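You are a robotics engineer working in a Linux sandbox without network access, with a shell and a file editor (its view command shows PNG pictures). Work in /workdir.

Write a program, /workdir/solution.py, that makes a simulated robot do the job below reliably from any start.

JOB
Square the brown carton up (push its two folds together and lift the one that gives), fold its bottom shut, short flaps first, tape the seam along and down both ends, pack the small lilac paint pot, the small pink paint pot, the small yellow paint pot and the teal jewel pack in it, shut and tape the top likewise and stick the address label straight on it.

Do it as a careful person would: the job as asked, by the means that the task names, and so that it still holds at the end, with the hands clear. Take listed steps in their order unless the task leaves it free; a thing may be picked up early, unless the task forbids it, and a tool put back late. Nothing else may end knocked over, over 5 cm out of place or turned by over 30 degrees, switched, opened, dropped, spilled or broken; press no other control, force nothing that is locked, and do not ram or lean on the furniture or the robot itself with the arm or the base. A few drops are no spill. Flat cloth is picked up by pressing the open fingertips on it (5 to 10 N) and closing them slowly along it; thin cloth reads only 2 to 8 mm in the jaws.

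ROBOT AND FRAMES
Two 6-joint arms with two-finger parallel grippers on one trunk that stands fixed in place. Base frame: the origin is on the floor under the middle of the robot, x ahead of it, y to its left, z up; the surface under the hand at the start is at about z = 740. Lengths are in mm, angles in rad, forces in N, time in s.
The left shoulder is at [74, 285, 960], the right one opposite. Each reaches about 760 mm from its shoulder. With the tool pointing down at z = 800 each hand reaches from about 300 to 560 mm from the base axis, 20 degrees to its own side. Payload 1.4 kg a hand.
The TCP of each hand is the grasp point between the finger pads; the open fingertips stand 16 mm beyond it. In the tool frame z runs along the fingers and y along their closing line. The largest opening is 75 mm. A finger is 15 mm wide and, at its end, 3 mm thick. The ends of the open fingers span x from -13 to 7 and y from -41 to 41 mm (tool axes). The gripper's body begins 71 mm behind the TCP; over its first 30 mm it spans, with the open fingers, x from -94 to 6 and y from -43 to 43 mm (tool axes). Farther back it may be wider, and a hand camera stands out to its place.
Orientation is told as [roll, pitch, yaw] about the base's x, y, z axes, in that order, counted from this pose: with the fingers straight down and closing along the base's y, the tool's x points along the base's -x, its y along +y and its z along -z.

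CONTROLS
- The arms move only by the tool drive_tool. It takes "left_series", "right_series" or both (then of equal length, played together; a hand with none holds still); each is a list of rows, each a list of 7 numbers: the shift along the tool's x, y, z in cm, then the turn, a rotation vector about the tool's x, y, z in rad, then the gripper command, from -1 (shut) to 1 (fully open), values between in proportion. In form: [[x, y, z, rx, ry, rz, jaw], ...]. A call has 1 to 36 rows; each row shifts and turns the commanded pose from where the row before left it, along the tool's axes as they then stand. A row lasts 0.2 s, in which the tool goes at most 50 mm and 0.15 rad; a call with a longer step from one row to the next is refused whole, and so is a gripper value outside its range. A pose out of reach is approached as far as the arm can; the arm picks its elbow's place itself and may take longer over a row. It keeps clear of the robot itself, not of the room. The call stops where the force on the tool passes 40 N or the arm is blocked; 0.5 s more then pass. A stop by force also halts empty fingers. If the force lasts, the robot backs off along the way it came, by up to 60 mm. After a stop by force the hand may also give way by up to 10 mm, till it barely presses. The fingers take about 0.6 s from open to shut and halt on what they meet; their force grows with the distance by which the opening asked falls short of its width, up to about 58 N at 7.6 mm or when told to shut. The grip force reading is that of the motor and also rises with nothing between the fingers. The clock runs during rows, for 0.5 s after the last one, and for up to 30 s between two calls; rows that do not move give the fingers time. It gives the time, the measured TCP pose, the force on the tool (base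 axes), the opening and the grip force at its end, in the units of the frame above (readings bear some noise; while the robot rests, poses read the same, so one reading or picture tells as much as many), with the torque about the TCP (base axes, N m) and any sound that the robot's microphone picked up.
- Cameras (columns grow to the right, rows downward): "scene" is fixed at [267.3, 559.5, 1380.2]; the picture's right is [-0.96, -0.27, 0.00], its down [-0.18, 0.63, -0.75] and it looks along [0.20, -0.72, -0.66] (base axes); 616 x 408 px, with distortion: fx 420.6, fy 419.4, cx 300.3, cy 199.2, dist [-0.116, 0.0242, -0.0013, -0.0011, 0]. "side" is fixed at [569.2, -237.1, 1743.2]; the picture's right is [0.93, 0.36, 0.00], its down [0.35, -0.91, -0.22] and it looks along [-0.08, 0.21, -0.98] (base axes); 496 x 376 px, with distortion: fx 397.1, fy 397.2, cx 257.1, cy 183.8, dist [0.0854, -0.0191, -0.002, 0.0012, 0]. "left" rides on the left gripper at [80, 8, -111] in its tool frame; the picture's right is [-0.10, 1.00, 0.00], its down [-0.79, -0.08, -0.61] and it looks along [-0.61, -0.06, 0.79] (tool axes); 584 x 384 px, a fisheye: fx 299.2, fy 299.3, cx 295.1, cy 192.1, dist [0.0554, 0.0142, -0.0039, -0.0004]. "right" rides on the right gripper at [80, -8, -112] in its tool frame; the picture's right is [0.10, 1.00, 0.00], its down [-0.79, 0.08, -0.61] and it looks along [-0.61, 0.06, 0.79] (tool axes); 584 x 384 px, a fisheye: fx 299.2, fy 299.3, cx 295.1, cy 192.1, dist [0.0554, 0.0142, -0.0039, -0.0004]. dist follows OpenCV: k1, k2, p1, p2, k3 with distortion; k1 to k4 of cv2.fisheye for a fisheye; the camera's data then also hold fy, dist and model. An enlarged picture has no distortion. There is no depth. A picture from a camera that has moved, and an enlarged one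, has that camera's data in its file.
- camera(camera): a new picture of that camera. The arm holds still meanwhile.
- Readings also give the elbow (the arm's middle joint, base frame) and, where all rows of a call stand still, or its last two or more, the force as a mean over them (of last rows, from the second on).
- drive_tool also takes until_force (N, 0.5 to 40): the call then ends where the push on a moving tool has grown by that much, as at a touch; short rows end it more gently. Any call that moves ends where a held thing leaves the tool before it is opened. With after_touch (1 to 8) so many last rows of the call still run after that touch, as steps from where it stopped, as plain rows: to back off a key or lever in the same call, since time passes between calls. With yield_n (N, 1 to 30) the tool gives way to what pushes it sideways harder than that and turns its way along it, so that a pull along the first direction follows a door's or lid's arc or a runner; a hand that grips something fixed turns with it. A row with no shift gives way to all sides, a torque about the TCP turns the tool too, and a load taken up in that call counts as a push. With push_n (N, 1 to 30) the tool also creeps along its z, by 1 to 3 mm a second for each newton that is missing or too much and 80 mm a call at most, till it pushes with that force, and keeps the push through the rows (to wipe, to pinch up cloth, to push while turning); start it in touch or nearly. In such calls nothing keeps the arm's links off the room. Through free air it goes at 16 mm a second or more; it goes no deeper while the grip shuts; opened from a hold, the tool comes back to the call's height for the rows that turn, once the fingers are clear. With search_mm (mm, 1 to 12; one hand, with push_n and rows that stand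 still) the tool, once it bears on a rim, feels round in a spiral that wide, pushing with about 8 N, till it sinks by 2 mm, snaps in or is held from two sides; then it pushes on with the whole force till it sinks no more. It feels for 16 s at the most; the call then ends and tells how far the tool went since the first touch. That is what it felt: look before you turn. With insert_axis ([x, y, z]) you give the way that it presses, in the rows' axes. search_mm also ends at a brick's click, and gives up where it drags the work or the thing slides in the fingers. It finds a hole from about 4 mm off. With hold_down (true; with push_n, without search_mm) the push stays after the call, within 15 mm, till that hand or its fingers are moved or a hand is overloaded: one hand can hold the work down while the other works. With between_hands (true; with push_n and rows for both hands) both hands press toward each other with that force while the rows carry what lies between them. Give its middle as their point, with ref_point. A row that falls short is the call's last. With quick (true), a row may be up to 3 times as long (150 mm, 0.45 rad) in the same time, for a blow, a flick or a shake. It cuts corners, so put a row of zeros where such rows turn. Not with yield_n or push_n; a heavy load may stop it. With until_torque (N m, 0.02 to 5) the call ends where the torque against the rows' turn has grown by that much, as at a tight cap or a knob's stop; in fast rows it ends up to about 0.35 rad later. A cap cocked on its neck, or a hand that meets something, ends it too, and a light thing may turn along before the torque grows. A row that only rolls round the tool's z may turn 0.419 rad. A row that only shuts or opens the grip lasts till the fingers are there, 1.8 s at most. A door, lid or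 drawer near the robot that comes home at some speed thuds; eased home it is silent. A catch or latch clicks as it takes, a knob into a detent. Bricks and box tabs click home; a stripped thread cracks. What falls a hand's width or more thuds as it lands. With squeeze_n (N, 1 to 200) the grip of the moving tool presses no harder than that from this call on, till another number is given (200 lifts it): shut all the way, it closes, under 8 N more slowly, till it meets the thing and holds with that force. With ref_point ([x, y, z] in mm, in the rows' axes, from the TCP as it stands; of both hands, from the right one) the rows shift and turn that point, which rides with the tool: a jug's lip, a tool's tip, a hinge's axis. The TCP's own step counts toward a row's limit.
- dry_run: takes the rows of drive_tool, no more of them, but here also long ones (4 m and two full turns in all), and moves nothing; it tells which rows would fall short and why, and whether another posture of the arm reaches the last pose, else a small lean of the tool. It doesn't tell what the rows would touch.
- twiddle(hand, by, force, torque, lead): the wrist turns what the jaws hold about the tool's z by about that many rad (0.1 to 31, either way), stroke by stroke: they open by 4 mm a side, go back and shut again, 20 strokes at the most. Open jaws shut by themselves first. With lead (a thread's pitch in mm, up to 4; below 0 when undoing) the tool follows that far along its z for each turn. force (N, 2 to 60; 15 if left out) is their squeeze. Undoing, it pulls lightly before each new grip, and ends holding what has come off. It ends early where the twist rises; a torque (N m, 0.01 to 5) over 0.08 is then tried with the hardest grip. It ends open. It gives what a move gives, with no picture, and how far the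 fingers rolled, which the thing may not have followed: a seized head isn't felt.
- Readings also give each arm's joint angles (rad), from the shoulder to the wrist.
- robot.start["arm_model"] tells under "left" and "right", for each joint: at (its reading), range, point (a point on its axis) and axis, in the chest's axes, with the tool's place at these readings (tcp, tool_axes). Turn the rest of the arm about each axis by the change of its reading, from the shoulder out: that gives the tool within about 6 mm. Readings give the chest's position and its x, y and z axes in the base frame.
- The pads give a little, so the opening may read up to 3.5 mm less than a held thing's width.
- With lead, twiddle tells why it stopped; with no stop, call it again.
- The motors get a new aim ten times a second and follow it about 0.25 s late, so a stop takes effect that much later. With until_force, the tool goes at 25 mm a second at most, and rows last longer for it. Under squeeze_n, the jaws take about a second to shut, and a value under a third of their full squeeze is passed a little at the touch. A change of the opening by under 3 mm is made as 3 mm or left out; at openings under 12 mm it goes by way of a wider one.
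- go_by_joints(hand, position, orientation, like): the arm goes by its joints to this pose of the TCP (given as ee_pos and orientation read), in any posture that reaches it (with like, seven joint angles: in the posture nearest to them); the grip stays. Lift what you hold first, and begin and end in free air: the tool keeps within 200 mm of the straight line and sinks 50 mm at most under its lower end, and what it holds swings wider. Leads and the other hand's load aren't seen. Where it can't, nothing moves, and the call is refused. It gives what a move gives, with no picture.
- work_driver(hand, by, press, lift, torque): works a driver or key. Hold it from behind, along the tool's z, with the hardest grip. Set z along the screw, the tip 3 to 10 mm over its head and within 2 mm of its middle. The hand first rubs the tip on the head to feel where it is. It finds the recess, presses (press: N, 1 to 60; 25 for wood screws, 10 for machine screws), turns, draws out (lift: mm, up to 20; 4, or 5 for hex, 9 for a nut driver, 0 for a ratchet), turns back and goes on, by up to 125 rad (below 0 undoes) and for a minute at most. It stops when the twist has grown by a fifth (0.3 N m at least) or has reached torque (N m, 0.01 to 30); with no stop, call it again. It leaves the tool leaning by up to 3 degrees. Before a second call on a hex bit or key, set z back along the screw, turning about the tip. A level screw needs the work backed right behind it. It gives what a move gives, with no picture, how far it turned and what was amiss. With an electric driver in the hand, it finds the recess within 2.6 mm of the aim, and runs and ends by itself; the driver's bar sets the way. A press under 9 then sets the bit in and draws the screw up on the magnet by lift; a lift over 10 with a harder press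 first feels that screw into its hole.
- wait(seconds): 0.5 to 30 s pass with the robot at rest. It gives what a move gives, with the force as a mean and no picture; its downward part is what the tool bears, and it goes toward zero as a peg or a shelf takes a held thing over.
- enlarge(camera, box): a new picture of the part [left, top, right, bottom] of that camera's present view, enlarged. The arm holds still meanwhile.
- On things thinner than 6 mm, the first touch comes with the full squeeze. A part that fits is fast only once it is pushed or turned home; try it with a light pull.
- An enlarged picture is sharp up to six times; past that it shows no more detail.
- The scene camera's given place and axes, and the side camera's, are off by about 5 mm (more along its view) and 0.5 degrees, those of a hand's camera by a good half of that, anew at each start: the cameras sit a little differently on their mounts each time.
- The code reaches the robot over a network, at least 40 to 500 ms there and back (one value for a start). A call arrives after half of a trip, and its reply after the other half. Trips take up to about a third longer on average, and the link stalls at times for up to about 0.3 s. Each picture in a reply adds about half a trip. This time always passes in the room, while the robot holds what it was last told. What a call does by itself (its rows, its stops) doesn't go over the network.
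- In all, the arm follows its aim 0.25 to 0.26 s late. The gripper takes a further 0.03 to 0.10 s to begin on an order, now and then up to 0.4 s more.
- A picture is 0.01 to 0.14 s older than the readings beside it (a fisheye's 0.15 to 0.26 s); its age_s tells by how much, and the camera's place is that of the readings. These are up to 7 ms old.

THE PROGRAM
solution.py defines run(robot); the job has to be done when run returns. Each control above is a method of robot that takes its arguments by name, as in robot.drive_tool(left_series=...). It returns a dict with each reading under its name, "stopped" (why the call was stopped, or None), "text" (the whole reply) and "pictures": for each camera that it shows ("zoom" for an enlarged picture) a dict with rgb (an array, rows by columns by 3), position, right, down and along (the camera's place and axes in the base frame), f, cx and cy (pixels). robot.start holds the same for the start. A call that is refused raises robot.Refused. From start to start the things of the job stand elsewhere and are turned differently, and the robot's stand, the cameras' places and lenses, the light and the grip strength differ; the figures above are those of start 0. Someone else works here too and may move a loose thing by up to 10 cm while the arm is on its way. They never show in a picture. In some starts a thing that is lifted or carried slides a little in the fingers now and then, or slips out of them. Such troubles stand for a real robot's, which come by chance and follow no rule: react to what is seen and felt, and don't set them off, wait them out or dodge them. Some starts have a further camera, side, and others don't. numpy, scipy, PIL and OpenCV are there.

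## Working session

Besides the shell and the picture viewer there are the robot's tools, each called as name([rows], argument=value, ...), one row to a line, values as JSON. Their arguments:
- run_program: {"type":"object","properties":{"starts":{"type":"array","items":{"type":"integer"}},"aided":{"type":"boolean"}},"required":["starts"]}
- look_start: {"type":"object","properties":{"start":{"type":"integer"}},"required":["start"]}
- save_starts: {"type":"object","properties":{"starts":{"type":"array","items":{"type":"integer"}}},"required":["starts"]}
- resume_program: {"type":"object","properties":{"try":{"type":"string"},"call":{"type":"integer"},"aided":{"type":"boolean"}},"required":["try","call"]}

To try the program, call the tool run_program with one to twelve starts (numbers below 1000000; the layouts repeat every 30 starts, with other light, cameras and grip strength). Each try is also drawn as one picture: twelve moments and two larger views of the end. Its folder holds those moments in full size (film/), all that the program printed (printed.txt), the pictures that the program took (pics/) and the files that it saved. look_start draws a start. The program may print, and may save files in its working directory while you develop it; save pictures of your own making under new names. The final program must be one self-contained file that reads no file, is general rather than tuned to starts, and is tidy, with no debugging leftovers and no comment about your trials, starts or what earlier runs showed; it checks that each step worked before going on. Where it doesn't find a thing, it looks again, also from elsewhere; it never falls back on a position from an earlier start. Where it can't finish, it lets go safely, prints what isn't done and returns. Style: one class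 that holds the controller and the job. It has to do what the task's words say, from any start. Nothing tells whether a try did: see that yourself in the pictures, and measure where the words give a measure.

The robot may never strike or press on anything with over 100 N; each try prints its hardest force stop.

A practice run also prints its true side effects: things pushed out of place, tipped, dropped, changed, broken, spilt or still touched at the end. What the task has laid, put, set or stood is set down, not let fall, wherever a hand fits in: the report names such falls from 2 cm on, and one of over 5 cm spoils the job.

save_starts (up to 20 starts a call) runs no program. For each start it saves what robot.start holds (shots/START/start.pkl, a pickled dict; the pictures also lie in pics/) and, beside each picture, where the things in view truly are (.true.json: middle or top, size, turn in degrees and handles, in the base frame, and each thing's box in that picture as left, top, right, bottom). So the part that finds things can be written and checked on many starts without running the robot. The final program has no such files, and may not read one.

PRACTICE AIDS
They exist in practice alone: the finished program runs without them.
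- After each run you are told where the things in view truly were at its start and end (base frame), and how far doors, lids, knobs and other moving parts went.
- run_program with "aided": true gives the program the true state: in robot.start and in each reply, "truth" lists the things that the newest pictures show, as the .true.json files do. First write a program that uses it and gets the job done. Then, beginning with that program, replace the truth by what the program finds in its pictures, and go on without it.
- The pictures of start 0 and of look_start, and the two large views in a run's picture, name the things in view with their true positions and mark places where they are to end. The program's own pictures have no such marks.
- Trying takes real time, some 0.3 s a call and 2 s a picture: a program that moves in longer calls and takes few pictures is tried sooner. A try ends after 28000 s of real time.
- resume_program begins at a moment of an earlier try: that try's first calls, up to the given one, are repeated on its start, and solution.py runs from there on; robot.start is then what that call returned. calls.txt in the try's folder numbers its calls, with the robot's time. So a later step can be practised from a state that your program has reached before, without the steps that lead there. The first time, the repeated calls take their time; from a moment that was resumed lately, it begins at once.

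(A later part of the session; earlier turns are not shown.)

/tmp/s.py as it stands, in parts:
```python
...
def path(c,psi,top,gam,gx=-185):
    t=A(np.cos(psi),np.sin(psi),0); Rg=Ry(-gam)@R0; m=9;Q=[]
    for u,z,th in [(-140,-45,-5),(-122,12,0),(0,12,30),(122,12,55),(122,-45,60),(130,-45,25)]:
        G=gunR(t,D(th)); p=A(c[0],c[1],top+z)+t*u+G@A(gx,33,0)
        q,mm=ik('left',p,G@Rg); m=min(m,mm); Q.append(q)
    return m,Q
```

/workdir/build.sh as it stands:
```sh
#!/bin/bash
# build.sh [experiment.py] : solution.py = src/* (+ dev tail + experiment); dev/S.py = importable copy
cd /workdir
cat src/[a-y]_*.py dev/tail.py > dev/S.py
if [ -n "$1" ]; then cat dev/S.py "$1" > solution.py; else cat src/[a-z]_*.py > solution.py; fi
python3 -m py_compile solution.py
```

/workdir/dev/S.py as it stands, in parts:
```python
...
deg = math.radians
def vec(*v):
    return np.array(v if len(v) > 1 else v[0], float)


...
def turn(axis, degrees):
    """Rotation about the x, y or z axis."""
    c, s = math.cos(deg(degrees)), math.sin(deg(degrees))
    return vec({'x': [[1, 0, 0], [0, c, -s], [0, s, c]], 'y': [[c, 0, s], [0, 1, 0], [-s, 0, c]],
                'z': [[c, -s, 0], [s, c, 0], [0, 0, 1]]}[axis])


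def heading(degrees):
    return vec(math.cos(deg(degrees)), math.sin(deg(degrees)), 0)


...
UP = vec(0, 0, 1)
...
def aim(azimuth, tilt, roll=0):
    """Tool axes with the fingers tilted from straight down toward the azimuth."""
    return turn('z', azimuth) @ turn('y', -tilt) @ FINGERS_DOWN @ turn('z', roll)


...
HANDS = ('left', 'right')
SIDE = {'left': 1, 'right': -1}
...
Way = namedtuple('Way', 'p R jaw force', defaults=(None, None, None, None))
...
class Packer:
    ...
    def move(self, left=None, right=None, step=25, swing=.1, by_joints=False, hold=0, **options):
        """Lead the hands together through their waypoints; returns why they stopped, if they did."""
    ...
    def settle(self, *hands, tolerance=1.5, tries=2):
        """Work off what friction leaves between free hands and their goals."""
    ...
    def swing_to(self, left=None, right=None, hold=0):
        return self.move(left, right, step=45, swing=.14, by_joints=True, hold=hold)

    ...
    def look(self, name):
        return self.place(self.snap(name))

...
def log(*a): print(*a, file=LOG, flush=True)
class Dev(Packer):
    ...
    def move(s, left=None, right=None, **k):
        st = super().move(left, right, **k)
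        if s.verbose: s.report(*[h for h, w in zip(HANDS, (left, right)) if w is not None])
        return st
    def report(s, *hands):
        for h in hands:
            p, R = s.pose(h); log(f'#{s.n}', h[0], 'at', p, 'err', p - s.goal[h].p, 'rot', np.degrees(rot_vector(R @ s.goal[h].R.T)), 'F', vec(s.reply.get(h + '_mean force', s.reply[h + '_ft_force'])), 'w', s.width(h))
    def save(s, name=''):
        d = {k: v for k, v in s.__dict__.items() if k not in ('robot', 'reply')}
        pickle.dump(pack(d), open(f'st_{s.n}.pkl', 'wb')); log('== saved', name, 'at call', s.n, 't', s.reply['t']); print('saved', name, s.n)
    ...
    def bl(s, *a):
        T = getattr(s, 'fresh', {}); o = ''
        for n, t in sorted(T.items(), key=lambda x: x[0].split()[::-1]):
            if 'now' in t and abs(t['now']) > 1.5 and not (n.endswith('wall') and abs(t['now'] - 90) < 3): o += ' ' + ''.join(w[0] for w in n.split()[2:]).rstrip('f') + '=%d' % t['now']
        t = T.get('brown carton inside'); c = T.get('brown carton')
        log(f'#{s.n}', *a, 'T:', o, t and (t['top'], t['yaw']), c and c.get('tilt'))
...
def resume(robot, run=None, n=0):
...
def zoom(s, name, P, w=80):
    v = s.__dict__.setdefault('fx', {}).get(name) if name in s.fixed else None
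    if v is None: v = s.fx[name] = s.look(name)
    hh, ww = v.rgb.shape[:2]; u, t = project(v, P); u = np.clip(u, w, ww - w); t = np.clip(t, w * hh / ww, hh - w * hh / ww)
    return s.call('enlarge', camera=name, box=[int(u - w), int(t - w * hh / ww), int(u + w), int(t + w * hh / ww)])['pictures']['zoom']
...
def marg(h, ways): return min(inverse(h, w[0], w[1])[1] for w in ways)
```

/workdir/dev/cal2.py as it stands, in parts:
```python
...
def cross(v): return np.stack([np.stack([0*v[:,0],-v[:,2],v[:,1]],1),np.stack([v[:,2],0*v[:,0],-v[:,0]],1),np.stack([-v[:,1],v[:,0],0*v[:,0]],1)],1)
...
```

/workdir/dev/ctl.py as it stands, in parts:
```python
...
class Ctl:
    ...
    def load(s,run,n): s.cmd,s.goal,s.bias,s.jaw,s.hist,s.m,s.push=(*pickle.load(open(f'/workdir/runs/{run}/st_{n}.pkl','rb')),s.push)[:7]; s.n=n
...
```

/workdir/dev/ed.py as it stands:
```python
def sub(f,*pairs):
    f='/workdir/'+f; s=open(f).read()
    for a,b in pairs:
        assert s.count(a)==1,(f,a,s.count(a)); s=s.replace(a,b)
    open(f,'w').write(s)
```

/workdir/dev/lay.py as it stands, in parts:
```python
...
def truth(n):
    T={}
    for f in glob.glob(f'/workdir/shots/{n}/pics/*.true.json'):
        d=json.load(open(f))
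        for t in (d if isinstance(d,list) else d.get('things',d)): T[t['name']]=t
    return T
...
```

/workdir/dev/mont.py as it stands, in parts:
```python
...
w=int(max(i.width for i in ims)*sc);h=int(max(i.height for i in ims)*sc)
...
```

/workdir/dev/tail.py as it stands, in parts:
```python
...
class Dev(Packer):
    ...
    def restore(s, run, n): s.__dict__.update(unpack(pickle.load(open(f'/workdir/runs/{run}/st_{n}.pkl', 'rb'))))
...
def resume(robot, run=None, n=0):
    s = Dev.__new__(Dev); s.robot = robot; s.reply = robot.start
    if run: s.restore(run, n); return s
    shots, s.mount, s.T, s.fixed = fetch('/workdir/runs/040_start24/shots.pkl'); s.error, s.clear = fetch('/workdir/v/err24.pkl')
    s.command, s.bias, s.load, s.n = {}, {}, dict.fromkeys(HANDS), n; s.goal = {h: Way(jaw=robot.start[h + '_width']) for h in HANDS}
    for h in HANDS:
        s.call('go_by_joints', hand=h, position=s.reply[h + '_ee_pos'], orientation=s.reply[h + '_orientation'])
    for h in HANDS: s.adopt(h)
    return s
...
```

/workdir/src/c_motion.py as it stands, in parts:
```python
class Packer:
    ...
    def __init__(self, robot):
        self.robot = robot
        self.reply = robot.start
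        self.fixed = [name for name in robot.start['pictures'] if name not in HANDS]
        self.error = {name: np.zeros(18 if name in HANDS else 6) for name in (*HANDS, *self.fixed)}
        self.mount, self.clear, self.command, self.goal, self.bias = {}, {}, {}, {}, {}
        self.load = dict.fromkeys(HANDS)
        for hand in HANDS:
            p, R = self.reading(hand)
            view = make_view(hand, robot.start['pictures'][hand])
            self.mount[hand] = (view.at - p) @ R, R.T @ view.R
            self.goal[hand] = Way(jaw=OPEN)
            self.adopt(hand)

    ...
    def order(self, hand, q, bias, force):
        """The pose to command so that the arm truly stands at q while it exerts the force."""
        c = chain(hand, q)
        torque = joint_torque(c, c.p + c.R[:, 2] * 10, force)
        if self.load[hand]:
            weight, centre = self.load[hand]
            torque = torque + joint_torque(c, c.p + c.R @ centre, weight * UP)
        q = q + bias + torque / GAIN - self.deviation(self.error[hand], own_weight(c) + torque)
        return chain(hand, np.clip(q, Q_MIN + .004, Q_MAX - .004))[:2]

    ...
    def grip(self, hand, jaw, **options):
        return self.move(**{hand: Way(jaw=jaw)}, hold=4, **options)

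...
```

```bash
cd /workdir; cat > x/long.py <<'EOF'
def edge(c,psi,h,a,along,az,N=7.5,lift=0,z=917,reach=13):
    e=heading(psi-90*SIDE[h]); u=e*np.sin(deg(a))+UP*np.cos(deg(a)); n=e*np.cos(deg(a))-UP*np.sin(deg(a))
    P=vec(c[0],c[1],z)-e*77+u*76-n*1.7*min(a/30,1)+heading(psi)*along
    R=aim(az,np.interp(a,[0,50,90],[92,86,78])); 
    return Way(P+lift*UP-R@vec(7,0,16-reach),R,0,np.zeros(3) if lift else n*N*min(1,(a+3)/8)-u*np.interp(a,[0,20,70],[11,9,0]))
def run(robot):
    s=resume(robot,n=117); s.look('side'); s.bl(); c,psi=vec(411,21,0),39
    AZ={'left':-55,'right':92}; AL={'left':15,'right':-15}
    W=lambda a,**k:{h:edge(c,psi,h,a,AL[h],AZ[h],**k) for h in HANDS}
    log([marg(h,[W(a)[h] for a in range(0,91,10)]) for h in HANDS])
    s.move(**{h:[Way(s.goal[h].p+heading(psi+90*SIDE[h])*30),Way(s.goal[h].p+heading(psi+90*SIDE[h])*30+70*UP)] for h in HANDS})
    s.swing_to(**W(0,lift=45)); s.move(**W(0,lift=8),hold=1); s.settle(*HANDS); s.report(*HANDS); zoom(s,'scene',vec(411,21,950),110); s.bl(); s.save('over edges')
    s.move(**{h:w._replace(force=-11*UP) for h,w in W(0).items()},hold=1); s.report(*HANDS); zoom(s,'scene',vec(411,21,950),110)
    for a in (8,16,26,38,50,62,76,90):
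        s.move(**W(a),step=8); s.report(*HANDS); s.bl(a)
        if a in(26,62,90): zoom(s,'scene',vec(411,21,950),110); s.bl(a)
    s.save('long shut')
EOF
./build.sh x/long.py; ls runs | tail -5; cat dev/last.sh; cat dev/mont.py
```

```text
040_start24
040_start6
041_start24
042_start24
043_start24
d=$(ls -d /workdir/runs/* | tail -1); echo $d; cut -c1-${2:-170} $d/log.txt | tail -${1:-40}
import sys,glob
from PIL import Image, ImageDraw
# usage: mont.py out cols scale files...
out,cols,sc=sys.argv[1],int(sys.argv[2]),float(sys.argv[3]); fs=sys.argv[4:]
ims=[Image.open(f).convert('RGB') for f in fs]
w=int(max(i.width for i in ims)*sc);h=int(max(i.height for i in ims)*sc)
W=Image.new('RGB',(w*cols,h*((len(ims)+cols-1)//cols)))
for k,(f,i) in enumerate(zip(fs,ims)):
    i=i.resize((int(i.width*sc),int(i.height*sc)),Image.LANCZOS); ImageDraw.Draw(i).text((3,3),f.split('/')[-1][:-4],fill=(255,255,0))
    W.paste(i,((k%cols)*w,(k//cols)*h))
W.save('/workdir/v/'+out+'.png')
```

resume_program(try="035_start24", call=117, aided=true)

```text
start 24: the program crashed; ended at 293 s after 3 calls; force stops 0; side effects: none; picture: runs/044_start24/film.png
truly, at the start (base frame, mm): brown carton middle [411.0, 33.0, 742.0], turned -72.0 degrees; small lilac paint pot middle [312.0, -321.0, 759.0], turned 157.0 degrees; brown carton inside top [368.0, 19.0, 818.0], turned -72.0 degrees; small pink paint pot middle [469.0, -315.0, 759.0], turned -79.0 degrees; small yellow paint pot middle [297.0, -185.0, 759.0], turned -104.0 degrees; teal jewel pack middle [377.0, -411.0, 753.0], turned 26.0 degrees; address label middle [601.0, -312.0, 815.0], turned -96.0 degrees; brown carton left bottom flap middle [319.0, 39.0, 748.0], turned to 0.0 degrees (shut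 90.0, open 0.0); brown carton front bottom flap middle [326.0, 5.0, 742.0], turned to 0.0 degrees (shut 90.0, open 0.0); brown carton left wall middle [400.0, 66.0, 748.0], turned to 2.0 degrees (shut 90.0, open 0.0); brown carton back bottom flap middle [374.0, -138.0, 751.0], turned to 0.0 degrees (shut 90.0, open 0.0); brown carton right bottom flap middle [388.0, -170.0, 744.0], turned to -0.0 degrees (shut 90.0, open 0.0); brown carton back wall middle [458.0, -110.0, 751.0], turned to 178.0 degrees (shut 90.0, open 0.0); brown carton left top flap middle [480.0, 93.0, 748.0], turned to 0.0 degrees (shut 90.0, open 0.0); brown carton front top flap middle [495.0, 61.0, 742.0], turned to 0.0 degrees (shut 90.0, open 0.0); label feeder middle [627.0, -314.0, 777.0], turned -96.0 degrees
truly, at the end (base frame, mm): brown carton middle [364.0, 81.0, 866.0], turned -141.0 degrees; small lilac paint pot middle [312.0, -321.0, 759.0], turned 157.0 degrees; brown carton inside top [411.0, 21.0, 911.0], turned -141.0 degrees; small pink paint pot middle [469.0, -315.0, 759.0], turned -79.0 degrees; small yellow paint pot middle [297.0, -185.0, 759.0], turned -104.0 degrees; teal jewel pack middle [377.0, -411.0, 753.0], turned 26.0 degrees; address label middle [601.0, -312.0, 815.0], turned -96.0 degrees; brown carton front bottom flap middle [364.0, 81.0, 955.0], turned to 0.3 degrees (shut 90.0, open 0.0); brown carton back bottom flap middle [454.0, -43.0, 955.0], turned to 0.0 degrees (shut 90.0, open 0.0); brown carton back wall middle [454.0, -43.0, 866.0], turned to 92.6 degrees (shut 90.0, open 0.0); brown carton left bottom flap middle [466.0, 66.0, 911.0], turned to 92.8 degrees (shut 90.0, open 0.0); brown carton right bottom flap middle [352.0, -28.0, 913.0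], turned to 90.5 degrees (shut 90.0, open 0.0); brown carton left wall middle [496.0, 89.0, 866.0], turned to 87.4 degrees (shut 90.0, open 0.0); brown carton right wall middle [322.0, -51.0, 866.0], turned to 87.4 degrees (shut 90.0, open 0.0); brown carton front top flap middle [363.0, 81.0, 778.0], turned to -0.2 degrees (shut 90.0, open 0.0); brown carton back top flap middle [454.0, -43.0, 778.0], turned to 0.6 degrees (shut 90.0, open 0.0)
truly, parts that move: brown carton left bottom flap turns from 90 (shut) to 0 (open) degrees: 0 at the start, 0 to 92.8 on the way, 92.8 at the end; brown carton front bottom flap turns from 90 (shut) to 0 (open) degrees: 0 at the start, 0 to 0.3 on the way, 0.3 at the end; brown carton left wall turns from 90 (shut) to 0 (open) degrees: 2 at the start, 2 to 87.4 on the way, 87.4 at the end; brown carton back bottom flap turns from 90 (shut) to 0 (open) degrees: 0 at the start, 0 to 0 on the way, 0 at the end; brown carton right bottom flap turns from 90 (shut) to 0 (open) degrees: -0 at the start, -0 to 90.5 on the way, 90.5 at the end; brown carton back wall turns from 90 (shut) to 0 (open) degrees: 178 at the start, 92.6 to 178 on the way, 92.6 at the end; brown carton left top flap turns from 90 (shut) to 0 (open) degrees: 0 at the start, 0 to 0 on the way, 0 at the end; brown carton front top flap turns from 90 (shut) to 0 (open) degrees: 0 at the start, -0.2 to 0 on the way, -0.2 at the end
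Traceback (most recent call last):
  File "solution.py", line 630, in run
    s.move(**{h:[Way(s.goal[h].p+heading(psi+90*SIDE[h])*30),Way(s.goal[h].p+heading(psi+90*SIDE[h])*30+70*UP)] for h in HANDS})
    ~~~~~~^^^^^^^^^^^^^^^^^^^^^^^^^^^^^^^^^^^^^^^^^^^^^^^^^^^^^^^^^^^^^^^^^^^^^^^^^^^^^^^^^^^^^^^^^^^^^^^^^^^^^^^^^^^^^^^^^^^^^^
  File "solution.py", line 575, in move
    st = super().move(left, right, **k)
  File "solution.py", line 335, in move
    raise Trouble(f'a pose is out of the {h} arm\'s reach')
<run_path>.Trouble: a pose is out of the right arm's reach
```

```bash
cd /workdir; cat dev/mock.py; cat runs/044_start24/log.txt; tail -3 runs/035_start24/log.txt; grep -n "^117" runs/035_start24/calls.txt | cut -c1-300
```

```text
"""python3 dev/mock.py [q-left q-right from solution.MOCKPOSE] : ideal robot, reach check only"""
import sys,os,runpy,pickle,traceback,numpy as np
os.makedirs('/tmp/mock',exist_ok=True); os.chdir('/tmp/mock'); open('log.txt','w')
G=runpy.run_path('/workdir/solution.py'); G=G['run'].__globals__; Dev,H,Way=G['Dev'],G['HANDS'],G['Way']
class Robot:
    start=pickle.load(open('/workdir/shots/%s/start.pkl'%G.get('MOCKSTART',24),'rb')); t=0
    def __getattr__(m,n): return lambda **k: dict(m.start,text='',stopped=None,t=m.t,pictures=dict(m.start['pictures'],zoom=m.start['pictures']['scene']))
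R=Robot(); low={}
def play(s,plans,**k):
    for h,p in plans.items():
        s.command[h],s.goal[h],s.bias[h]=p[-1]; m=min(s.solve(h,w)[1] for _,w,_ in p)
        if m<.03: print('low margin',h,round(m,2),[f.lineno for f in traceback.extract_stack() if 'solution' in f.filename][:-2],min((s.solve(h,w) for _,w,_ in p),key=lambda x:x[1])[0].round(2).tolist())
    R.t+=.2*len(p)+.8
Dev.play=play; Dev.pose=lambda s,h: s.goal[h][:2] if s.goal[h].p is not None else G.get('MOCKPOSE',G['PARK'])[h][:2]; Dev.save=lambda s,n='':None; Dev.width=lambda s,h: max(s.goal[h].jaw,G.get('MOCKWIDTH',21.8))
try: G['run'](R)
except Exception as e: print([(f.lineno,f.line[:60]) for f in traceback.extract_tb(e.__traceback__) if 'solution' in f.filename],repr(e))
print('sim time',round(R.t))
#120 T:  lb=92 rb=90 ([411.0, 21.0, 911.0], -141.0) 90
[np.float64(0.2712678085788922), np.float64(0.13615986498570268)]
== saved  at call 129
#130 T:  bb=38 lb=92 rb=90 bt=1 ([452.0, -22.0, 911.0], -143.0) 90
== saved  at call 131
117:117 291.1 s drive_tool
```

```bash
cd /workdir; python3 - <<'EOF'
import re
s=open('x/long.py').read()
s=s.replace("""    s.move(**{h:[Way(s.goal[h].p+heading(psi+90*SIDE[h])*30),Way(s.goal[h].p+heading(psi+90*SIDE[h])*30+70*UP)] for h in HANDS})
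""","""    log(s.goal)
    s.swing_to(**{h:[w._replace(p=w.p+heading(psi+90*SIDE[h])*d+dz*UP,R=aim(AZ[h],t)) for d,dz,t in ((55,-30,65),(50,35,88))] for h,w in W(0,lift=10).items()})
""")
s+="MOCKPOSE={'left':Way(vec(355,90,975),aim(-51,50)),'right':Way(vec(465,-48,975),aim(100,50))}\n"
open('x/long.py','w').write(s)
EOF
./build.sh x/long.py; python3 dev/mock.py
```

```text
sim time 17
```

resume_program(try="035_start24", call=117, aided=true)

```text
start 24: the program ran to its end; ended at 310 s after 23 calls; force stops 0; side effects: class carton back bottom is still touched; class carton front bottom is still touched; picture: runs/045_start24/film.png
truly, at the start (base frame, mm): brown carton middle [411.0, 33.0, 742.0], turned -72.0 degrees; small lilac paint pot middle [312.0, -321.0, 759.0], turned 157.0 degrees; brown carton inside top [368.0, 19.0, 818.0], turned -72.0 degrees; small pink paint pot middle [469.0, -315.0, 759.0], turned -79.0 degrees; small yellow paint pot middle [297.0, -185.0, 759.0], turned -104.0 degrees; teal jewel pack middle [377.0, -411.0, 753.0], turned 26.0 degrees; address label middle [601.0, -312.0, 815.0], turned -96.0 degrees; brown carton left bottom flap middle [319.0, 39.0, 748.0], turned to 0.0 degrees (shut 90.0, open 0.0); brown carton front bottom flap middle [326.0, 5.0, 742.0], turned to 0.0 degrees (shut 90.0, open 0.0); brown carton left wall middle [400.0, 66.0, 748.0], turned to 2.0 degrees (shut 90.0, open 0.0); brown carton back bottom flap middle [374.0, -138.0, 751.0], turned to 0.0 degrees (shut 90.0, open 0.0); brown carton right bottom flap middle [388.0, -170.0, 744.0], turned to -0.0 degrees (shut 90.0, open 0.0); brown carton back wall middle [458.0, -110.0, 751.0], turned to 178.0 degrees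 (shut 90.0, open 0.0); brown carton left top flap middle [480.0, 93.0, 748.0], turned to 0.0 degrees (shut 90.0, open 0.0); brown carton front top flap middle [495.0, 61.0, 742.0], turned to 0.0 degrees (shut 90.0, open 0.0); label feeder middle [627.0, -314.0, 777.0], turned -96.0 degrees
truly, at the end (base frame, mm): brown carton middle [359.0, 87.0, 866.0], turned -141.0 degrees; small lilac paint pot middle [312.0, -321.0, 759.0], turned 157.0 degrees; brown carton inside top [407.0, 27.0, 911.0], turned -141.0 degrees; small pink paint pot middle [469.0, -315.0, 759.0], turned -79.0 degrees; small yellow paint pot middle [297.0, -185.0, 759.0], turned -104.0 degrees; teal jewel pack middle [377.0, -411.0, 753.0], turned 26.0 degrees; address label middle [601.0, -312.0, 815.0], turned -96.0 degrees; brown carton back bottom flap middle [426.0, -7.0, 917.0], turned to 90.3 degrees (shut 90.0, open 0.0); brown carton front bottom flap middle [383.0, 57.0, 919.0], turned to 86.7 degrees (shut 90.0, open 0.0); brown carton left bottom flap middle [461.0, 72.0, 911.0], turned to 92.8 degrees (shut 90.0, open 0.0); brown carton right bottom flap middle [348.0, -22.0, 913.0], turned to 90.5 degrees (shut 90.0, open 0.0); brown carton back wall middle [450.0, -37.0, 866.0], turned to 92.6 degrees (shut 90.0, open 0.0); brown carton left wall middle [492.0, 95.0, 866.0], turned to 87.4 degrees (shut 90.0, open 0.0); brown carton right wall middle [317.0, -45.0, 866.0], turned to 87.4 degrees (shut 90.0, open 0.0); brown carton back top flap middle [451.0, -38.0, 778.0], turned to -1.8 degrees (shut 90.0, open 0.0); brown carton front top flap middle [361.0, 84.0, 778.0], turned to 5.4 degrees (shut 90.0, open 0.0)
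truly, parts that move: brown carton left bottom flap turns from 90 (shut) to 0 (open) degrees: 0 at the start, 0 to 92.8 on the way, 92.8 at the end; brown carton front bottom flap turns from 90 (shut) to 0 (open) degrees: 0 at the start, 0 to 87.9 on the way, 86.7 at the end; brown carton left wall turns from 90 (shut) to 0 (open) degrees: 2 at the start, 2 to 87.4 on the way, 87.4 at the end; brown carton back bottom flap turns from 90 (shut) to 0 (open) degrees: 0 at the start, -0.2 to 90.3 on the way, 90.3 at the end; brown carton right bottom flap turns from 90 (shut) to 0 (open) degrees: -0 at the start, -0 to 90.5 on the way, 90.5 at the end; brown carton back wall turns from 90 (shut) to 0 (open) degrees: 178 at the start, 92.6 to 178 on the way, 92.6 at the end; brown carton left top flap turns from 90 (shut) to 0 (open) degrees: 0 at the start, 0 to 0 on the way, 0 at the end; brown carton front top flap turns from 90 (shut) to 0 (open) degrees: 0 at the start, -0.2 to 5.4 on the way, 5.4 at the end
saved over edges 127
saved long shut 140
```

```bash
cd /workdir; dev/last.sh 50 170; d=$(ls -d runs/* | tail -1); ls $d/pics | grep zoom; python3 dev/mont.py a 3 0.8 $d/pics/*zoom.png
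```

```text
/workdir/runs/045_start24
#120 T:  lb=92 rb=90 ([411.0, 21.0, 911.0], -141.0) 90
[np.float64(0.2712678085788922), np.float64(0.13615986498570268)]
{'left': Way(p=array([352.7, 102.6, 973.1]), R=array([[-0.5,  0.7,  0.5],
       [ 0.5,  0.7, -0.6],
       [-0.7, -0. , -0.7]]), jaw=0.0, force=array([0., 0., 0.])), 'right': Way(p=array([465.3, -56.5, 982.3]), R=array([[ 0.1, -1. , -0.1],
       [-0.6, -0.1,  0.8],
       [-0.8, -0. , -0.6]]), jaw=0.0, force=array([0., 0., 0.]))}
#125 l at [ 372.1   92.7 1008.4] err [-0.2 -0.2  0.5] rot [-0.3  0.2 -0.1] F [ 0.7  1.5 -2.9] w 0.0
#125 r at [ 448.7  -51.9 1008.7] err [ 0.7 -0.4  0.8] rot [ 0.3 -0.8 -0.2] F [ 0.4  0.2 -0.1] w 0.0
#127 T:  lb=92 rb=90 ([412.0, 21.0, 911.0], -141.0) 90
== saved over edges at call 127 t 299.1
#128 l at [372.   91.3 999.2] err [-0.3 -1.7 -0.7] rot [-0.8  0.1  0.5] F [-1.   2.1 12.9] w 0.0
#128 r at [ 446.2  -52.3 1000.5] err [-1.7 -0.8  0.6] rot [ 0.1 -0.  -0.2] F [ 0.   0.2 13.8] w 0.0
#130 l at [381.1  80.7 999.4] err [ 2.3 -4.3  0.1] rot [-0.   0.2 -0.3] F [-2.9  3.9 10.1] w 0.0
#130 r at [432.8 -35.1 998.9] err [-8.8  8.4 -0.4] rot [-0.   0.3  1.2] F [ 4.9 -0.9 10.1] w 0.0
#130 8 T:  bb=15 fb=11 lb=92 rb=90 ([412.0, 21.0, 911.0], -141.0) 90
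#131 l at [386.5  73.1 997.3] err [ 1.4 -4.1  0. ] rot [0.  0.1 0. ] F [-2.7  3.5  9.7] w 0.0
#131 r at [426.1 -27.2 995.5] err [-9.1  8.5 -1.8] rot [-0.2  0.5  1.6] F [6.2 1.  9.8] w 0.0
#131 16 T:  bb=23 fb=18 lb=92 rb=90 ([412.0, 21.0, 911.0], -141.0) 90
#132 l at [393.4  64.6 992.3] err [ 0.7 -3.1 -0.7] rot [ 0.  -0.1 -0. ] F [-1.   2.4  9.3] w 0.0
#132 r at [418.1 -16.9 989.2] err [-9.7  9.3 -3.8] rot [-0.4  1.2  1.7] F [4.4 3.2 8.8] w 0.0
#132 26 T:  bb=33 fb=27 lb=92 rb=90 ([412.0, 21.0, 911.0], -141.0) 90
#133 26 T:  bb=33 fb=27 lb=92 rb=90 ([412.0, 21.0, 911.0], -141.0) 90
#134 l at [401.7  53.5 983.6] err [ 0.4 -3.7 -1.5] rot [ 0.1  0.  -0.2] F [0.2 1.1 9.7] w 0.0
#134 r at [411.4  -8.  980.3] err [-7.9  7.7 -4.8] rot [-0.6  1.3  1.1] F [5.4 2.9 6. ] w 0.0
#134 38 T:  bb=45 fb=39 lb=92 rb=90 ([412.0, 21.0, 911.0], -141.0) 90
#135 l at [409.2  44.3 970.8] err [ 0.5 -3.6 -3.6] rot [0.6 0.7 0. ] F [-0.9  1.2  7.4] w 0.0
#135 r at [404.5   0.6 966.6] err [-7.5  7.  -7.8] rot [-0.8  1.3  0.2] F [4.6 3.7 3.8] w 0.0
#135 50 T:  bb=58 fb=52 lb=92 rb=90 ([412.0, 21.0, 911.0], -141.0) 90
#136 l at [414.7  37.8 957.3] err [ 0.  -2.7 -4.2] rot [0.1 0.7 0.2] F [-1.6  2.1  7.3] w 0.0
#136 r at [399.7   7.  955.1] err [-6.5  5.9 -6.4] rot [-0.6  1.  -0.2] F [3.6 2.4 4.1] w 0.0
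#136 62 T:  bb=68 fb=65 lb=92 rb=90 ([411.0, 22.0, 911.0], -141.0) 90
#137 62 T:  bb=68 fb=65 lb=92 rb=90 ([411.0, 22.0, 911.0], -141.0) 90
#138 l at [416.   35.3 928. ] err [ -3.3   0.5 -16.5] rot [1.7 2.5 0.6] F [-1.9  1.3  4.6] w 0.0
#138 r at [395.7   4.1 929.4] err [ -6.   -2.8 -15. ] rot [-1.9  3.7 -0.9] F [-1.7 -3.1  5.5] w 0.0
#138 76 T:  bb=90 fb=87 lb=92 rb=90 bt=-1 ft=5 ([407.0, 27.0, 911.0], -141.0) 90
#139 l at [423.   30.3 927.7] err [ 1.8 -2.1  1.5] rot [ 0.1 -0.1  0.3] F [-2.1  1.8  9.3] w 0.0
#139 r at [401.1   9.2 928.8] err [ 1.1 -0.1  2.6] rot [ 0.  -0.  -0.2] F [-2.9 -1.5  7.5] w 0.0
#139 90 T:  bb=90 fb=86 lb=92 rb=90 bt=-1 ft=5 ([407.0, 27.0, 911.0], -141.0) 90
#140 90 T:  bb=90 fb=86 lb=92 rb=90 bt=-1 ft=5 ([407.0, 27.0, 911.0], -141.0) 90
== saved long shut at call 140 t 310.2
152_zoom.json
152_zoom.png
154_zoom.json
154_zoom.png
158_zoom.json
158_zoom.png
162_zoom.json
162_zoom.png
165_zoom.json
165_zoom.png
```

View /workdir/v/a.png

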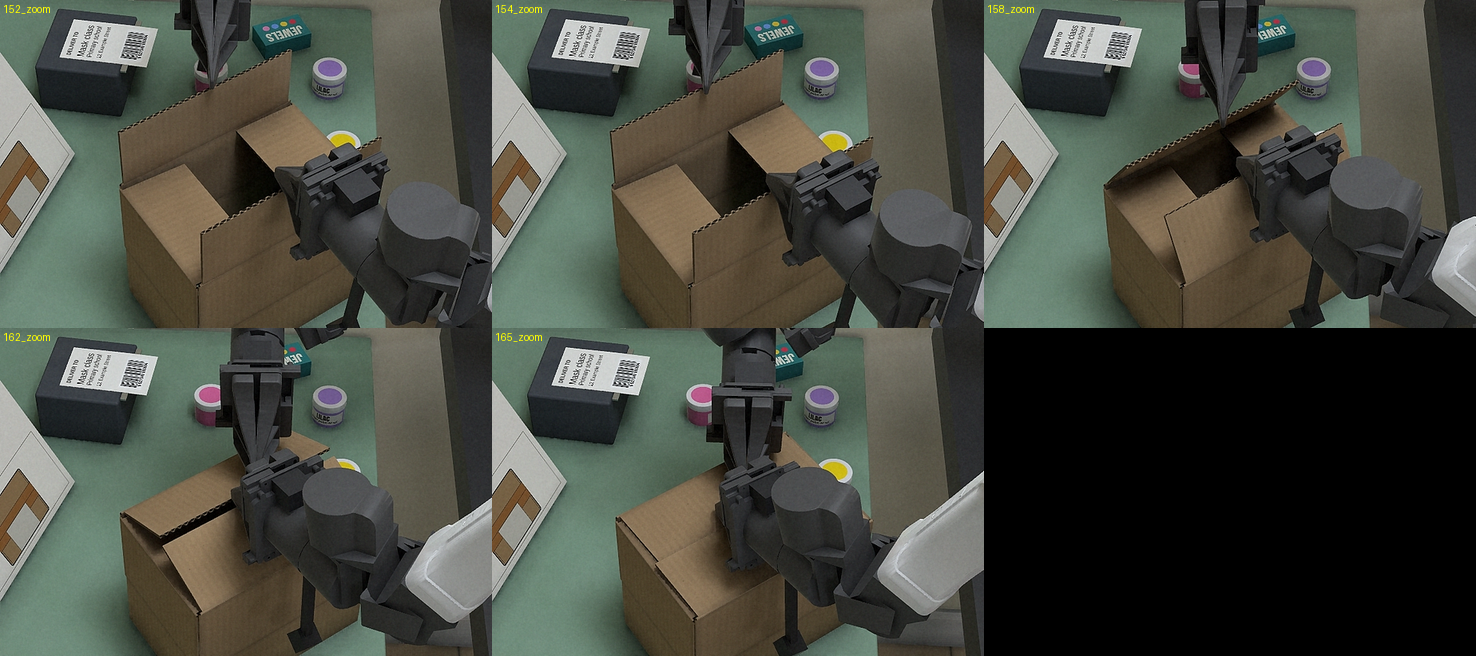

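```bash
cd /workdir; cat dev/gun.py; python3 - <<'EOF'
import sys; sys.path.insert(0,'dev')
from lay import truth
for t in truth(24).values() if isinstance(truth(24),dict) else truth(24): 
    if 'gun' in t['name'] or 'tape' in t['name']: print(t)
EOF
cat dev/lay.py; cat dev/ed.py
```

```text
from ctl import *
Z=A(0,0,1)
def gunR(t,th):
    x=-Z*np.cos(th)-t*np.sin(th); y=-t*np.cos(th)+Z*np.sin(th); return np.c_[x,y,np.cross(x,y)]
def hd(a): return A(np.cos(a),np.sin(a),0)
def gun_truth(s):
    t=s.truth()['red tape gun']; G=Rz(D(t['yaw'])); return A(t['centre'])+G@A(141.5,-50,0),G
NORM=lambda g: Ry(-D(g))@R0
FLIP=lambda g: Ry(-D(g))@R0@Rz(np.pi)
def tcp(o,G,Rg,gx=-190,gz=-4): return o+G@A(gx,33,gz),G@Rg
def gl(s):
    t=s.truth().get('red tape gun'); log('   gun',t and {k:t[k] for k in t if k in('centre','yaw','tilt','handles')})
from lib import *
import pickle,glob
def truth(n):
    T={}
    for f in glob.glob(f'/workdir/shots/{n}/pics/*.true.json'):
        d=json.load(open(f))
        for t in (d if isinstance(d,list) else d.get('things',d)): T[t['name']]=t
    return T
def start(n): return pickle.load(open(f'/workdir/shots/{n}/start.pkl','rb'))
def orth(c,z=740,x0=100,x1=900,y0=-600,y1=700,k=4):
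    X,Yy=np.meshgrid(np.arange(x1,x0,-k),np.arange(y1,y0,-k),indexing='ij')
    uv=project(c,np.c_[X.ravel(),Yy.ravel(),np.full(X.size,z)]).astype(np.float32).reshape(*X.shape,2)
    return cv2.remap(c['rgb'],uv[...,0],uv[...,1],cv2.INTER_LINEAR)
if __name__=='__main__':
    ims=[]
    for n in range(30):
        st=start(n); T=truth(n); k=4
        im=np.clip(orth(st['pictures']['scene'],k=k)*1.2,0,255).astype(np.uint8)
        px=lambda p:(int((700-p[1])/k),int((900-p[0])/k))
        def rect(c,yaw,a,b,col):
            R=Rz(D(yaw)); cv2.polylines(im,[np.array([px(A(c)+R@A(i*a/2,j*b/2,0)) for i,j in((1,1),(1,-1),(-1,-1),(-1,1))])],True,col,1)
        for nm,t in T.items():
            if 'pot' in nm or 'pack' in nm or 'feeder' in nm or 'gun' in nm: rect(t['centre'],t['yaw'],*t['size'][:2],(255,0,0) if 'gun' in nm else (0,0,255))
        t=T['brown carton']; rect(A(t['centre'])+Rz(D(t['yaw']))@A(75,0,0),t['yaw'],370,252,(255,255,0))
        for p in ((60,300),(60,-300),(400,0)): cv2.drawMarker(im,px(p),(255,255,255),cv2.MARKER_CROSS,8)
        cv2.putText(im,str(n),(3,14),0,.55,(255,255,0),2); ims.append(im)
        g=T.get('red tape gun'); print(n,t['centre'][:2],t['yaw'],g and (g['centre'][:2],g['yaw']),'side' in st['pictures'],A(st['pictures']['scene']['position']))
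    cv2.imwrite('/workdir/v/a.png',np.vstack([np.hstack(ims[i:i+5]) for i in range(0,30,5)])[:,:,::-1])
def sub(f,*pairs):
    f='/workdir/'+f; s=open(f).read()
    for a,b in pairs:
        assert s.count(a)==1,(f,a,s.count(a)); s=s.replace(a,b)
    open(f,'w').write(s)
```

View /workdir/runs/045_start24/film.png

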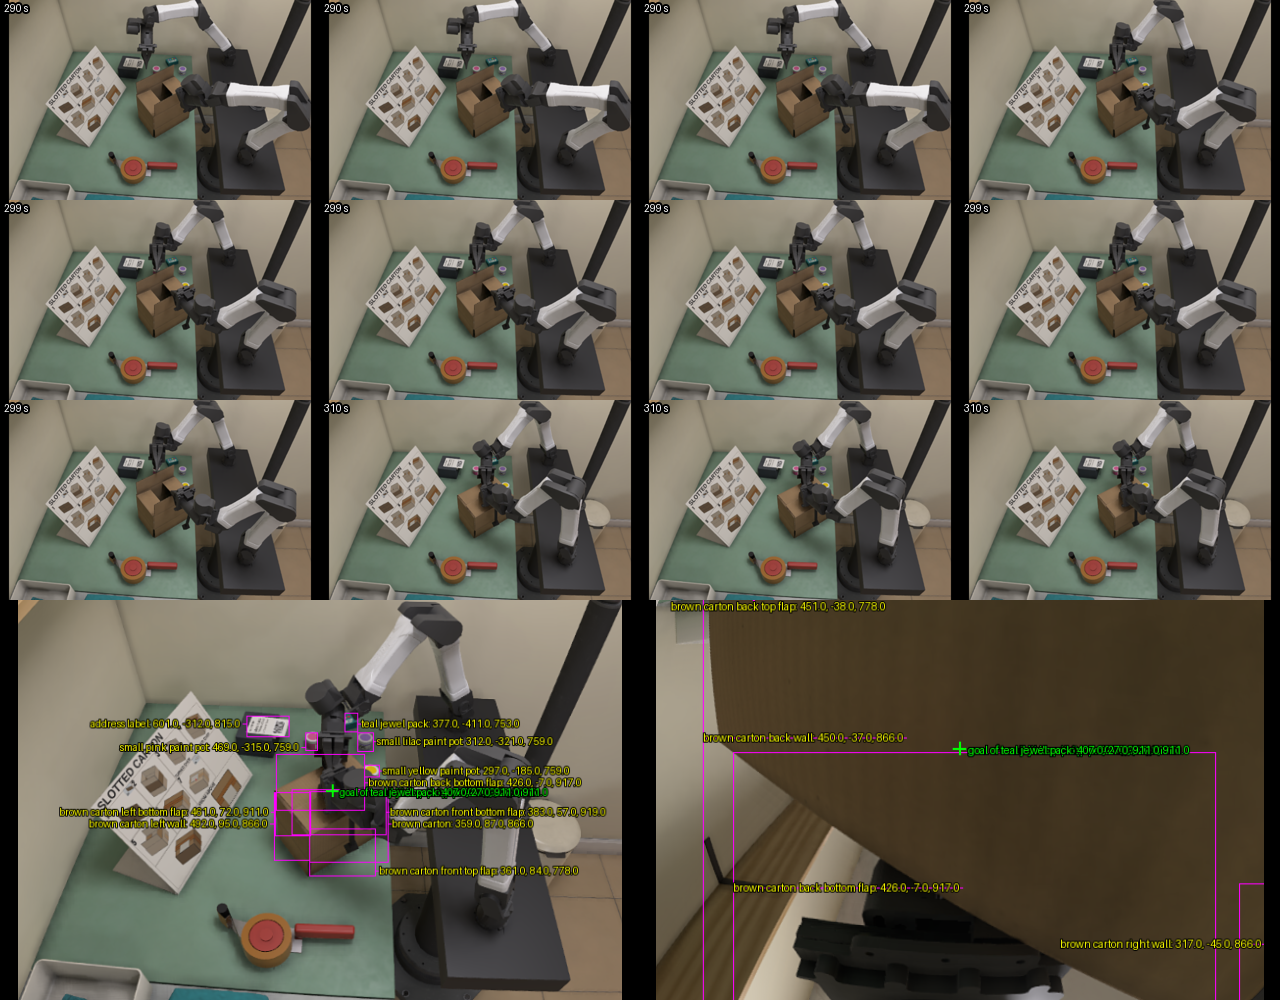

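```bash
cd /workdir; python3 - <<'EOF'
import sys; sys.path.insert(0,'dev')
from ed import sub
sub('src/c_motion.py',("        self.load = dict.fromkeys(HANDS)\n","        self.load = dict.fromkeys(HANDS)\n        self.contact = dict.fromkeys(HANDS, 10 * UP)\n"),
 ("c.p + c.R[:, 2] * 10, force)","c.p + c.R @ self.contact[hand], force)"))
sub('dev/tail.py',("    if run: s.restore(run, n); return s\n","    s.contact = dict.fromkeys(HANDS, 10 * UP)\n    if run: s.restore(run, n); return s\n"))
EOF
cat > x/gunlib.py <<'EOF'
GRIP=vec(-190,33,-4); FLIP=aim(0,0,180)
def gun_axes(travel,lean):
    t=heading(travel); x=-UP*np.cos(deg(lean))-t*np.sin(deg(lean)); z=np.cross(UP,t); return np.c_[x,np.cross(z,x),z]
def gunT(s):
    t=s.T['red tape gun']; G=turn('z',t['yaw']); return vec(t['centre'])+G@vec(141.5,-50,0),G
def gl(s):
    t=s.fresh.get('red tape gun'); log('   gun',t and {k:t[k] for k in t if k in('centre','yaw','tilt','handles')})
def up(w,d): return w._replace(p=w.p+d*UP)
def bar(c,psi,along,az=94,tilt=82,over=22,z=918.7,N=0,lift=0):
    R=aim(az,tilt); P=vec(c[0],c[1],z+lift)+heading(psi)*along+heading(az)*over
    return Way(P-R@vec(7,0,16),R,0,-N*UP)
def roller(P,psi,lean,F=(0,0,0)):
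    G=gun_axes(psi,lean); return Way(P+G@GRIP,G@FLIP,0,vec(F))
EOF
cat > x/gun1.py <<'EOF'
exec(open('/workdir/x/gunlib.py').read())
def run(robot):
    s=resume(robot,'045_start24',140); Z=np.zeros(3)
    s.move(**{h:[Way(force=Z),Way(s.goal[h].p+45*UP),Way(s.goal[h].p+90*UP-s.goal[h].R[:,2]*60)] for h in HANDS},step=12)
    s.swing_to(left=Way(vec(300,330,930),aim(0,10),45),right=Way(vec(400,-200,1040),aim(50,60)),hold=4); s.look('left'); gl(s); o,G=gunT(s); s.look('side'); s.bl()
    zoom(s,'scene',vec(700,200,870),90)
    w=Way(o+G@GRIP,G@aim(0,5),45)
    s.swing_to(left=up(w,60)); s.move(left=up(w,25)); s.settle('left'); s.move(left=w,step=10,hold=1); s.settle('left'); s.report('left'); s.grip('left',0); s.report('left')
    s.load['left']=(4.3,vec(-70,0,6)); G2=turn('z',56); w2=Way(vec(295,225,w.p[2]),G2@aim(0,5),0)
    s.move(left=[up(w,20)._replace(jaw=0),up(w2,20)],step=12,swing=.07); s.report('left'); s.move(left=up(w2,3),step=6); s.settle('left'); s.load['left']=None; s.move(left=w2,hold=1); s.report('left')
    s.grip('left',45); s.move(left=up(w2,80)._replace(jaw=45),hold=3); s.look('left'); gl(s); o,G=gunT(s)
    w=Way(o+G@GRIP,G@FLIP,45); s.swing_to(left=up(w,80)); s.move(left=up(w,25)); s.settle('left'); s.move(left=w,step=10,hold=1); s.settle('left'); s.report('left'); s.grip('left',0); s.report('left')
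    s.save('flipped grip'); s.load['left']=(4.3,vec(70,0,0)); s.contact['left']=vec(190,33,-4)
    s.move(left=up(w,120)._replace(jaw=0),step=12,hold=3); s.report('left'); s.look('left'); gl(s)
    s.swing_to(left=roller(vec(330,150,1040),39,10),hold=4); s.report('left'); s.look('left'); gl(s); zoom(s,'scene',vec(330,150,1100),130)
    s.save('gun up')
MOCKPOSE={'left':Way(vec(355,90,975),aim(-51,50)),'right':Way(vec(465,-48,975),aim(100,50))}
EOF
./build.sh x/gun1.py; sed -i "s/^try: G\['run'\](R)/_T=G['Dev'].restore\ndef restore(s,*a): _T(s,*a); s.T.setdefault('red tape gun',dict(centre=[400,330,769],yaw=5)); s.T.update(G.get('MOCKT',{}))\nDev.restore=restore\ntry: G['run'](R)/" dev/mock.py; python3 dev/mock.py
```

```text
[(633, 'w=Way(o+G@GRIP,G@FLIP,45); s.swing_to(left=up(w,80)); s.move'), (383, 'return self.move(left, right, step=45, swing=.14, by_joints='), (576, 'st = super().move(left, right, **k)'), (336, "raise Trouble(f'a pose is out of the {h} arm\\'s reach')")] Trouble("a pose is out of the left arm's reach")
sim time 25
```

```bash
cd /workdir; echo "MOCKT={'red tape gun':dict(centre=list(vec(295,225,769)+turn('z',56)@vec(190-141.5,17,0)),yaw=56)}" >> x/gun1.py; ./build.sh x/gun1.py; python3 dev/mock.py
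```

```text
sim time 42
```

resume_program(try="045_start24", call=140, aided=true)

```text
start 24: the program ran to its end; ended at 360 s after 31 calls; force stops 1, the hardest at 40 N; side effects: class gun is still touched; picture: runs/046_start24/film.png
truly, at the start (base frame, mm): brown carton middle [411.0, 33.0, 742.0], turned -72.0 degrees; small lilac paint pot middle [312.0, -321.0, 759.0], turned 157.0 degrees; brown carton inside top [368.0, 19.0, 818.0], turned -72.0 degrees; small pink paint pot middle [469.0, -315.0, 759.0], turned -79.0 degrees; small yellow paint pot middle [297.0, -185.0, 759.0], turned -104.0 degrees; teal jewel pack middle [377.0, -411.0, 753.0], turned 26.0 degrees; address label middle [601.0, -312.0, 815.0], turned -96.0 degrees; brown carton left bottom flap middle [319.0, 39.0, 748.0], turned to 0.0 degrees (shut 90.0, open 0.0); brown carton front bottom flap middle [326.0, 5.0, 742.0], turned to 0.0 degrees (shut 90.0, open 0.0); brown carton left wall middle [400.0, 66.0, 748.0], turned to 2.0 degrees (shut 90.0, open 0.0); brown carton back bottom flap middle [374.0, -138.0, 751.0], turned to 0.0 degrees (shut 90.0, open 0.0); brown carton right bottom flap middle [388.0, -170.0, 744.0], turned to -0.0 degrees (shut 90.0, open 0.0); brown carton back wall middle [458.0, -110.0, 751.0], turned to 178.0 degrees (shut 90.0, open 0.0); brown carton left top flap middle [480.0, 93.0, 748.0], turned to 0.0 degrees (shut 90.0, open 0.0); brown carton front top flap middle [495.0, 61.0, 742.0], turned to 0.0 degrees (shut 90.0, open 0.0); label feeder middle [627.0, -314.0, 777.0], turned -96.0 degrees
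truly, at the end (base frame, mm): brown carton middle [361.0, 84.0, 866.0], turned -141.0 degrees; small lilac paint pot middle [312.0, -321.0, 759.0], turned 157.0 degrees; brown carton inside top [409.0, 24.0, 911.0], turned -141.0 degrees; small pink paint pot middle [469.0, -315.0, 759.0], turned -79.0 degrees; small yellow paint pot middle [297.0, -185.0, 759.0], turned -104.0 degrees; teal jewel pack middle [377.0, -411.0, 753.0], turned 26.0 degrees; address label middle [601.0, -312.0, 815.0], turned -96.0 degrees; red tape gun middle [302.0, 166.0, 1179.0], turned 177.0 degrees; brown carton back bottom flap middle [434.0, -18.0, 942.0], turned to 48.7 degrees (shut 90.0, open 0.0); brown carton right bottom flap middle [350.0, -25.0, 913.0], turned to 90.5 degrees (shut 90.0, open 0.0); brown carton back wall middle [452.0, -40.0, 866.0], turned to 92.6 degrees (shut 90.0, open 0.0); brown carton right wall middle [319.0, -48.0, 866.0], turned to 87.4 degrees (shut 90.0, open 0.0); brown carton front bottom flap middle [379.0, 62.0, 943.0], turned to 46.7 degrees (shut 90.0, open 0.0); brown carton left bottom flap middle [463.0, 69.0, 911.0], turned to 92.8 degrees (shut 90.0, open 0.0); brown carton right top flap middle [319.0, -48.0, 782.0], turned to 0.0 degrees (shut 90.0, open 0.0); brown carton back top flap middle [452.0, -40.0, 778.0], turned to 1.0 degrees (shut 90.0, open 0.0)
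truly, parts that move: brown carton left bottom flap turns from 90 (shut) to 0 (open) degrees: 0 at the start, 0 to 92.8 on the way, 92.8 at the end; brown carton front bottom flap turns from 90 (shut) to 0 (open) degrees: 0 at the start, 0 to 87.9 on the way, 46.7 at the end; brown carton left wall turns from 90 (shut) to 0 (open) degrees: 2 at the start, 2 to 87.4 on the way, 87.4 at the end; brown carton back bottom flap turns from 90 (shut) to 0 (open) degrees: 0 at the start, -0.2 to 90.3 on the way, 48.7 at the end; brown carton right bottom flap turns from 90 (shut) to 0 (open) degrees: -0 at the start, -0 to 90.5 on the way, 90.5 at the end; brown carton back wall turns from 90 (shut) to 0 (open) degrees: 178 at the start, 92.6 to 178 on the way, 92.6 at the end; brown carton left top flap turns from 90 (shut) to 0 (open) degrees: 0 at the start, 0 to 0 on the way, -0 at the end; brown carton front top flap turns from 90 (shut) to 0 (open) degrees: 0 at the start, -0.2 to 5.4 on the way, 2 at the end
saved flipped grip 166
saved gun up 171
```

```bash
cd /workdir; dev/last.sh 50 200; d=$(ls -d runs/* | tail -1); python3 dev/mont.py a 3 0.8 $(ls $d/pics/*.png | tail -7)
```

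```text
/workdir/runs/046_start24
   gun {'centre': [490.0, 327.0, 769.0], 'yaw': 1.0, 'tilt': 0, 'handles': [[397.0, 308.0, 769.0]]}
#144 T:  bb=48 fb=46 lb=92 rb=90 ft=2 ([409.0, 24.0, 911.0], -141.0) 90
#152 l at [438.3 310.3 768.3] err [-3.5  1.2  3.3] rot [0.3 0.9 0. ] F [-2.4  0.5  9.1] w 45.6
#153 l at [441.6 309.4 765.3] err [-0.2  0.3  0.3] rot [0.1 0.3 0. ] F [-0.9 -0.1  8. ] w 21.8
#154 l at [289.8 225.9 781.3] err [-5.2  0.9 -3.7] rot [-0.3  0.7 -1.8] F [ 4.   0.6 -5.8] w 21.8
#157 l at [295.4 225.8 765.2] err [0.4 0.8 0.2] rot [0.4 0.1 0.2] F [0.6 1.3 3.1] w 21.8
   gun {'centre': [312.0, 283.0, 769.0], 'yaw': 55.0, 'tilt': 0, 'handles': [[273.0, 196.0, 769.0]]}
#165 note: 'stopped in row 4 (left hand): the force on the tool passed its limit at 40 N (the readings are from after the stop); the commanded pose is now the measured one' stopped in row 4 (left hand
#165 l at [284.9 234.7 758.2] err [0. 0. 0.] rot [0. 0. 0.] F [-1.1 -0.8  4.9] w 44.9
#166 l at [282.3 235.6 759.1] err [-2.6  0.8  0.9] rot [ 0.3  0.6 -0.4] F [-1.5  0.6  3. ] w 33.9
== saved flipped grip at call 166 t 350.6
#167 l at [294.5 234.  883.6] err [-3.6  0.4 -1.4] rot [-0.2  0.8 -0. ] F [-0.3 -0.2 -6.8] w 33.9
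   gun {'centre': [327.0, 279.0, 912.0], 'yaw': 55.0, 'tilt': 91, 'handles': [[275.0, 206.0, 881.0]]}
#169 l at [ 328.7  148.  1235.2] err [-4.2  0.8  2.4] rot [-0.3 -0.9 -0.4] F [ 0.  -1.6 -6.9] w 33.9
   gun {'centre': [302.0, 166.0, 1179.0], 'yaw': 177.0, 'tilt': 100, 'handles': [[333.0, 151.0, 1268.0]]}
== saved gun up at call 171 t 360.1
```

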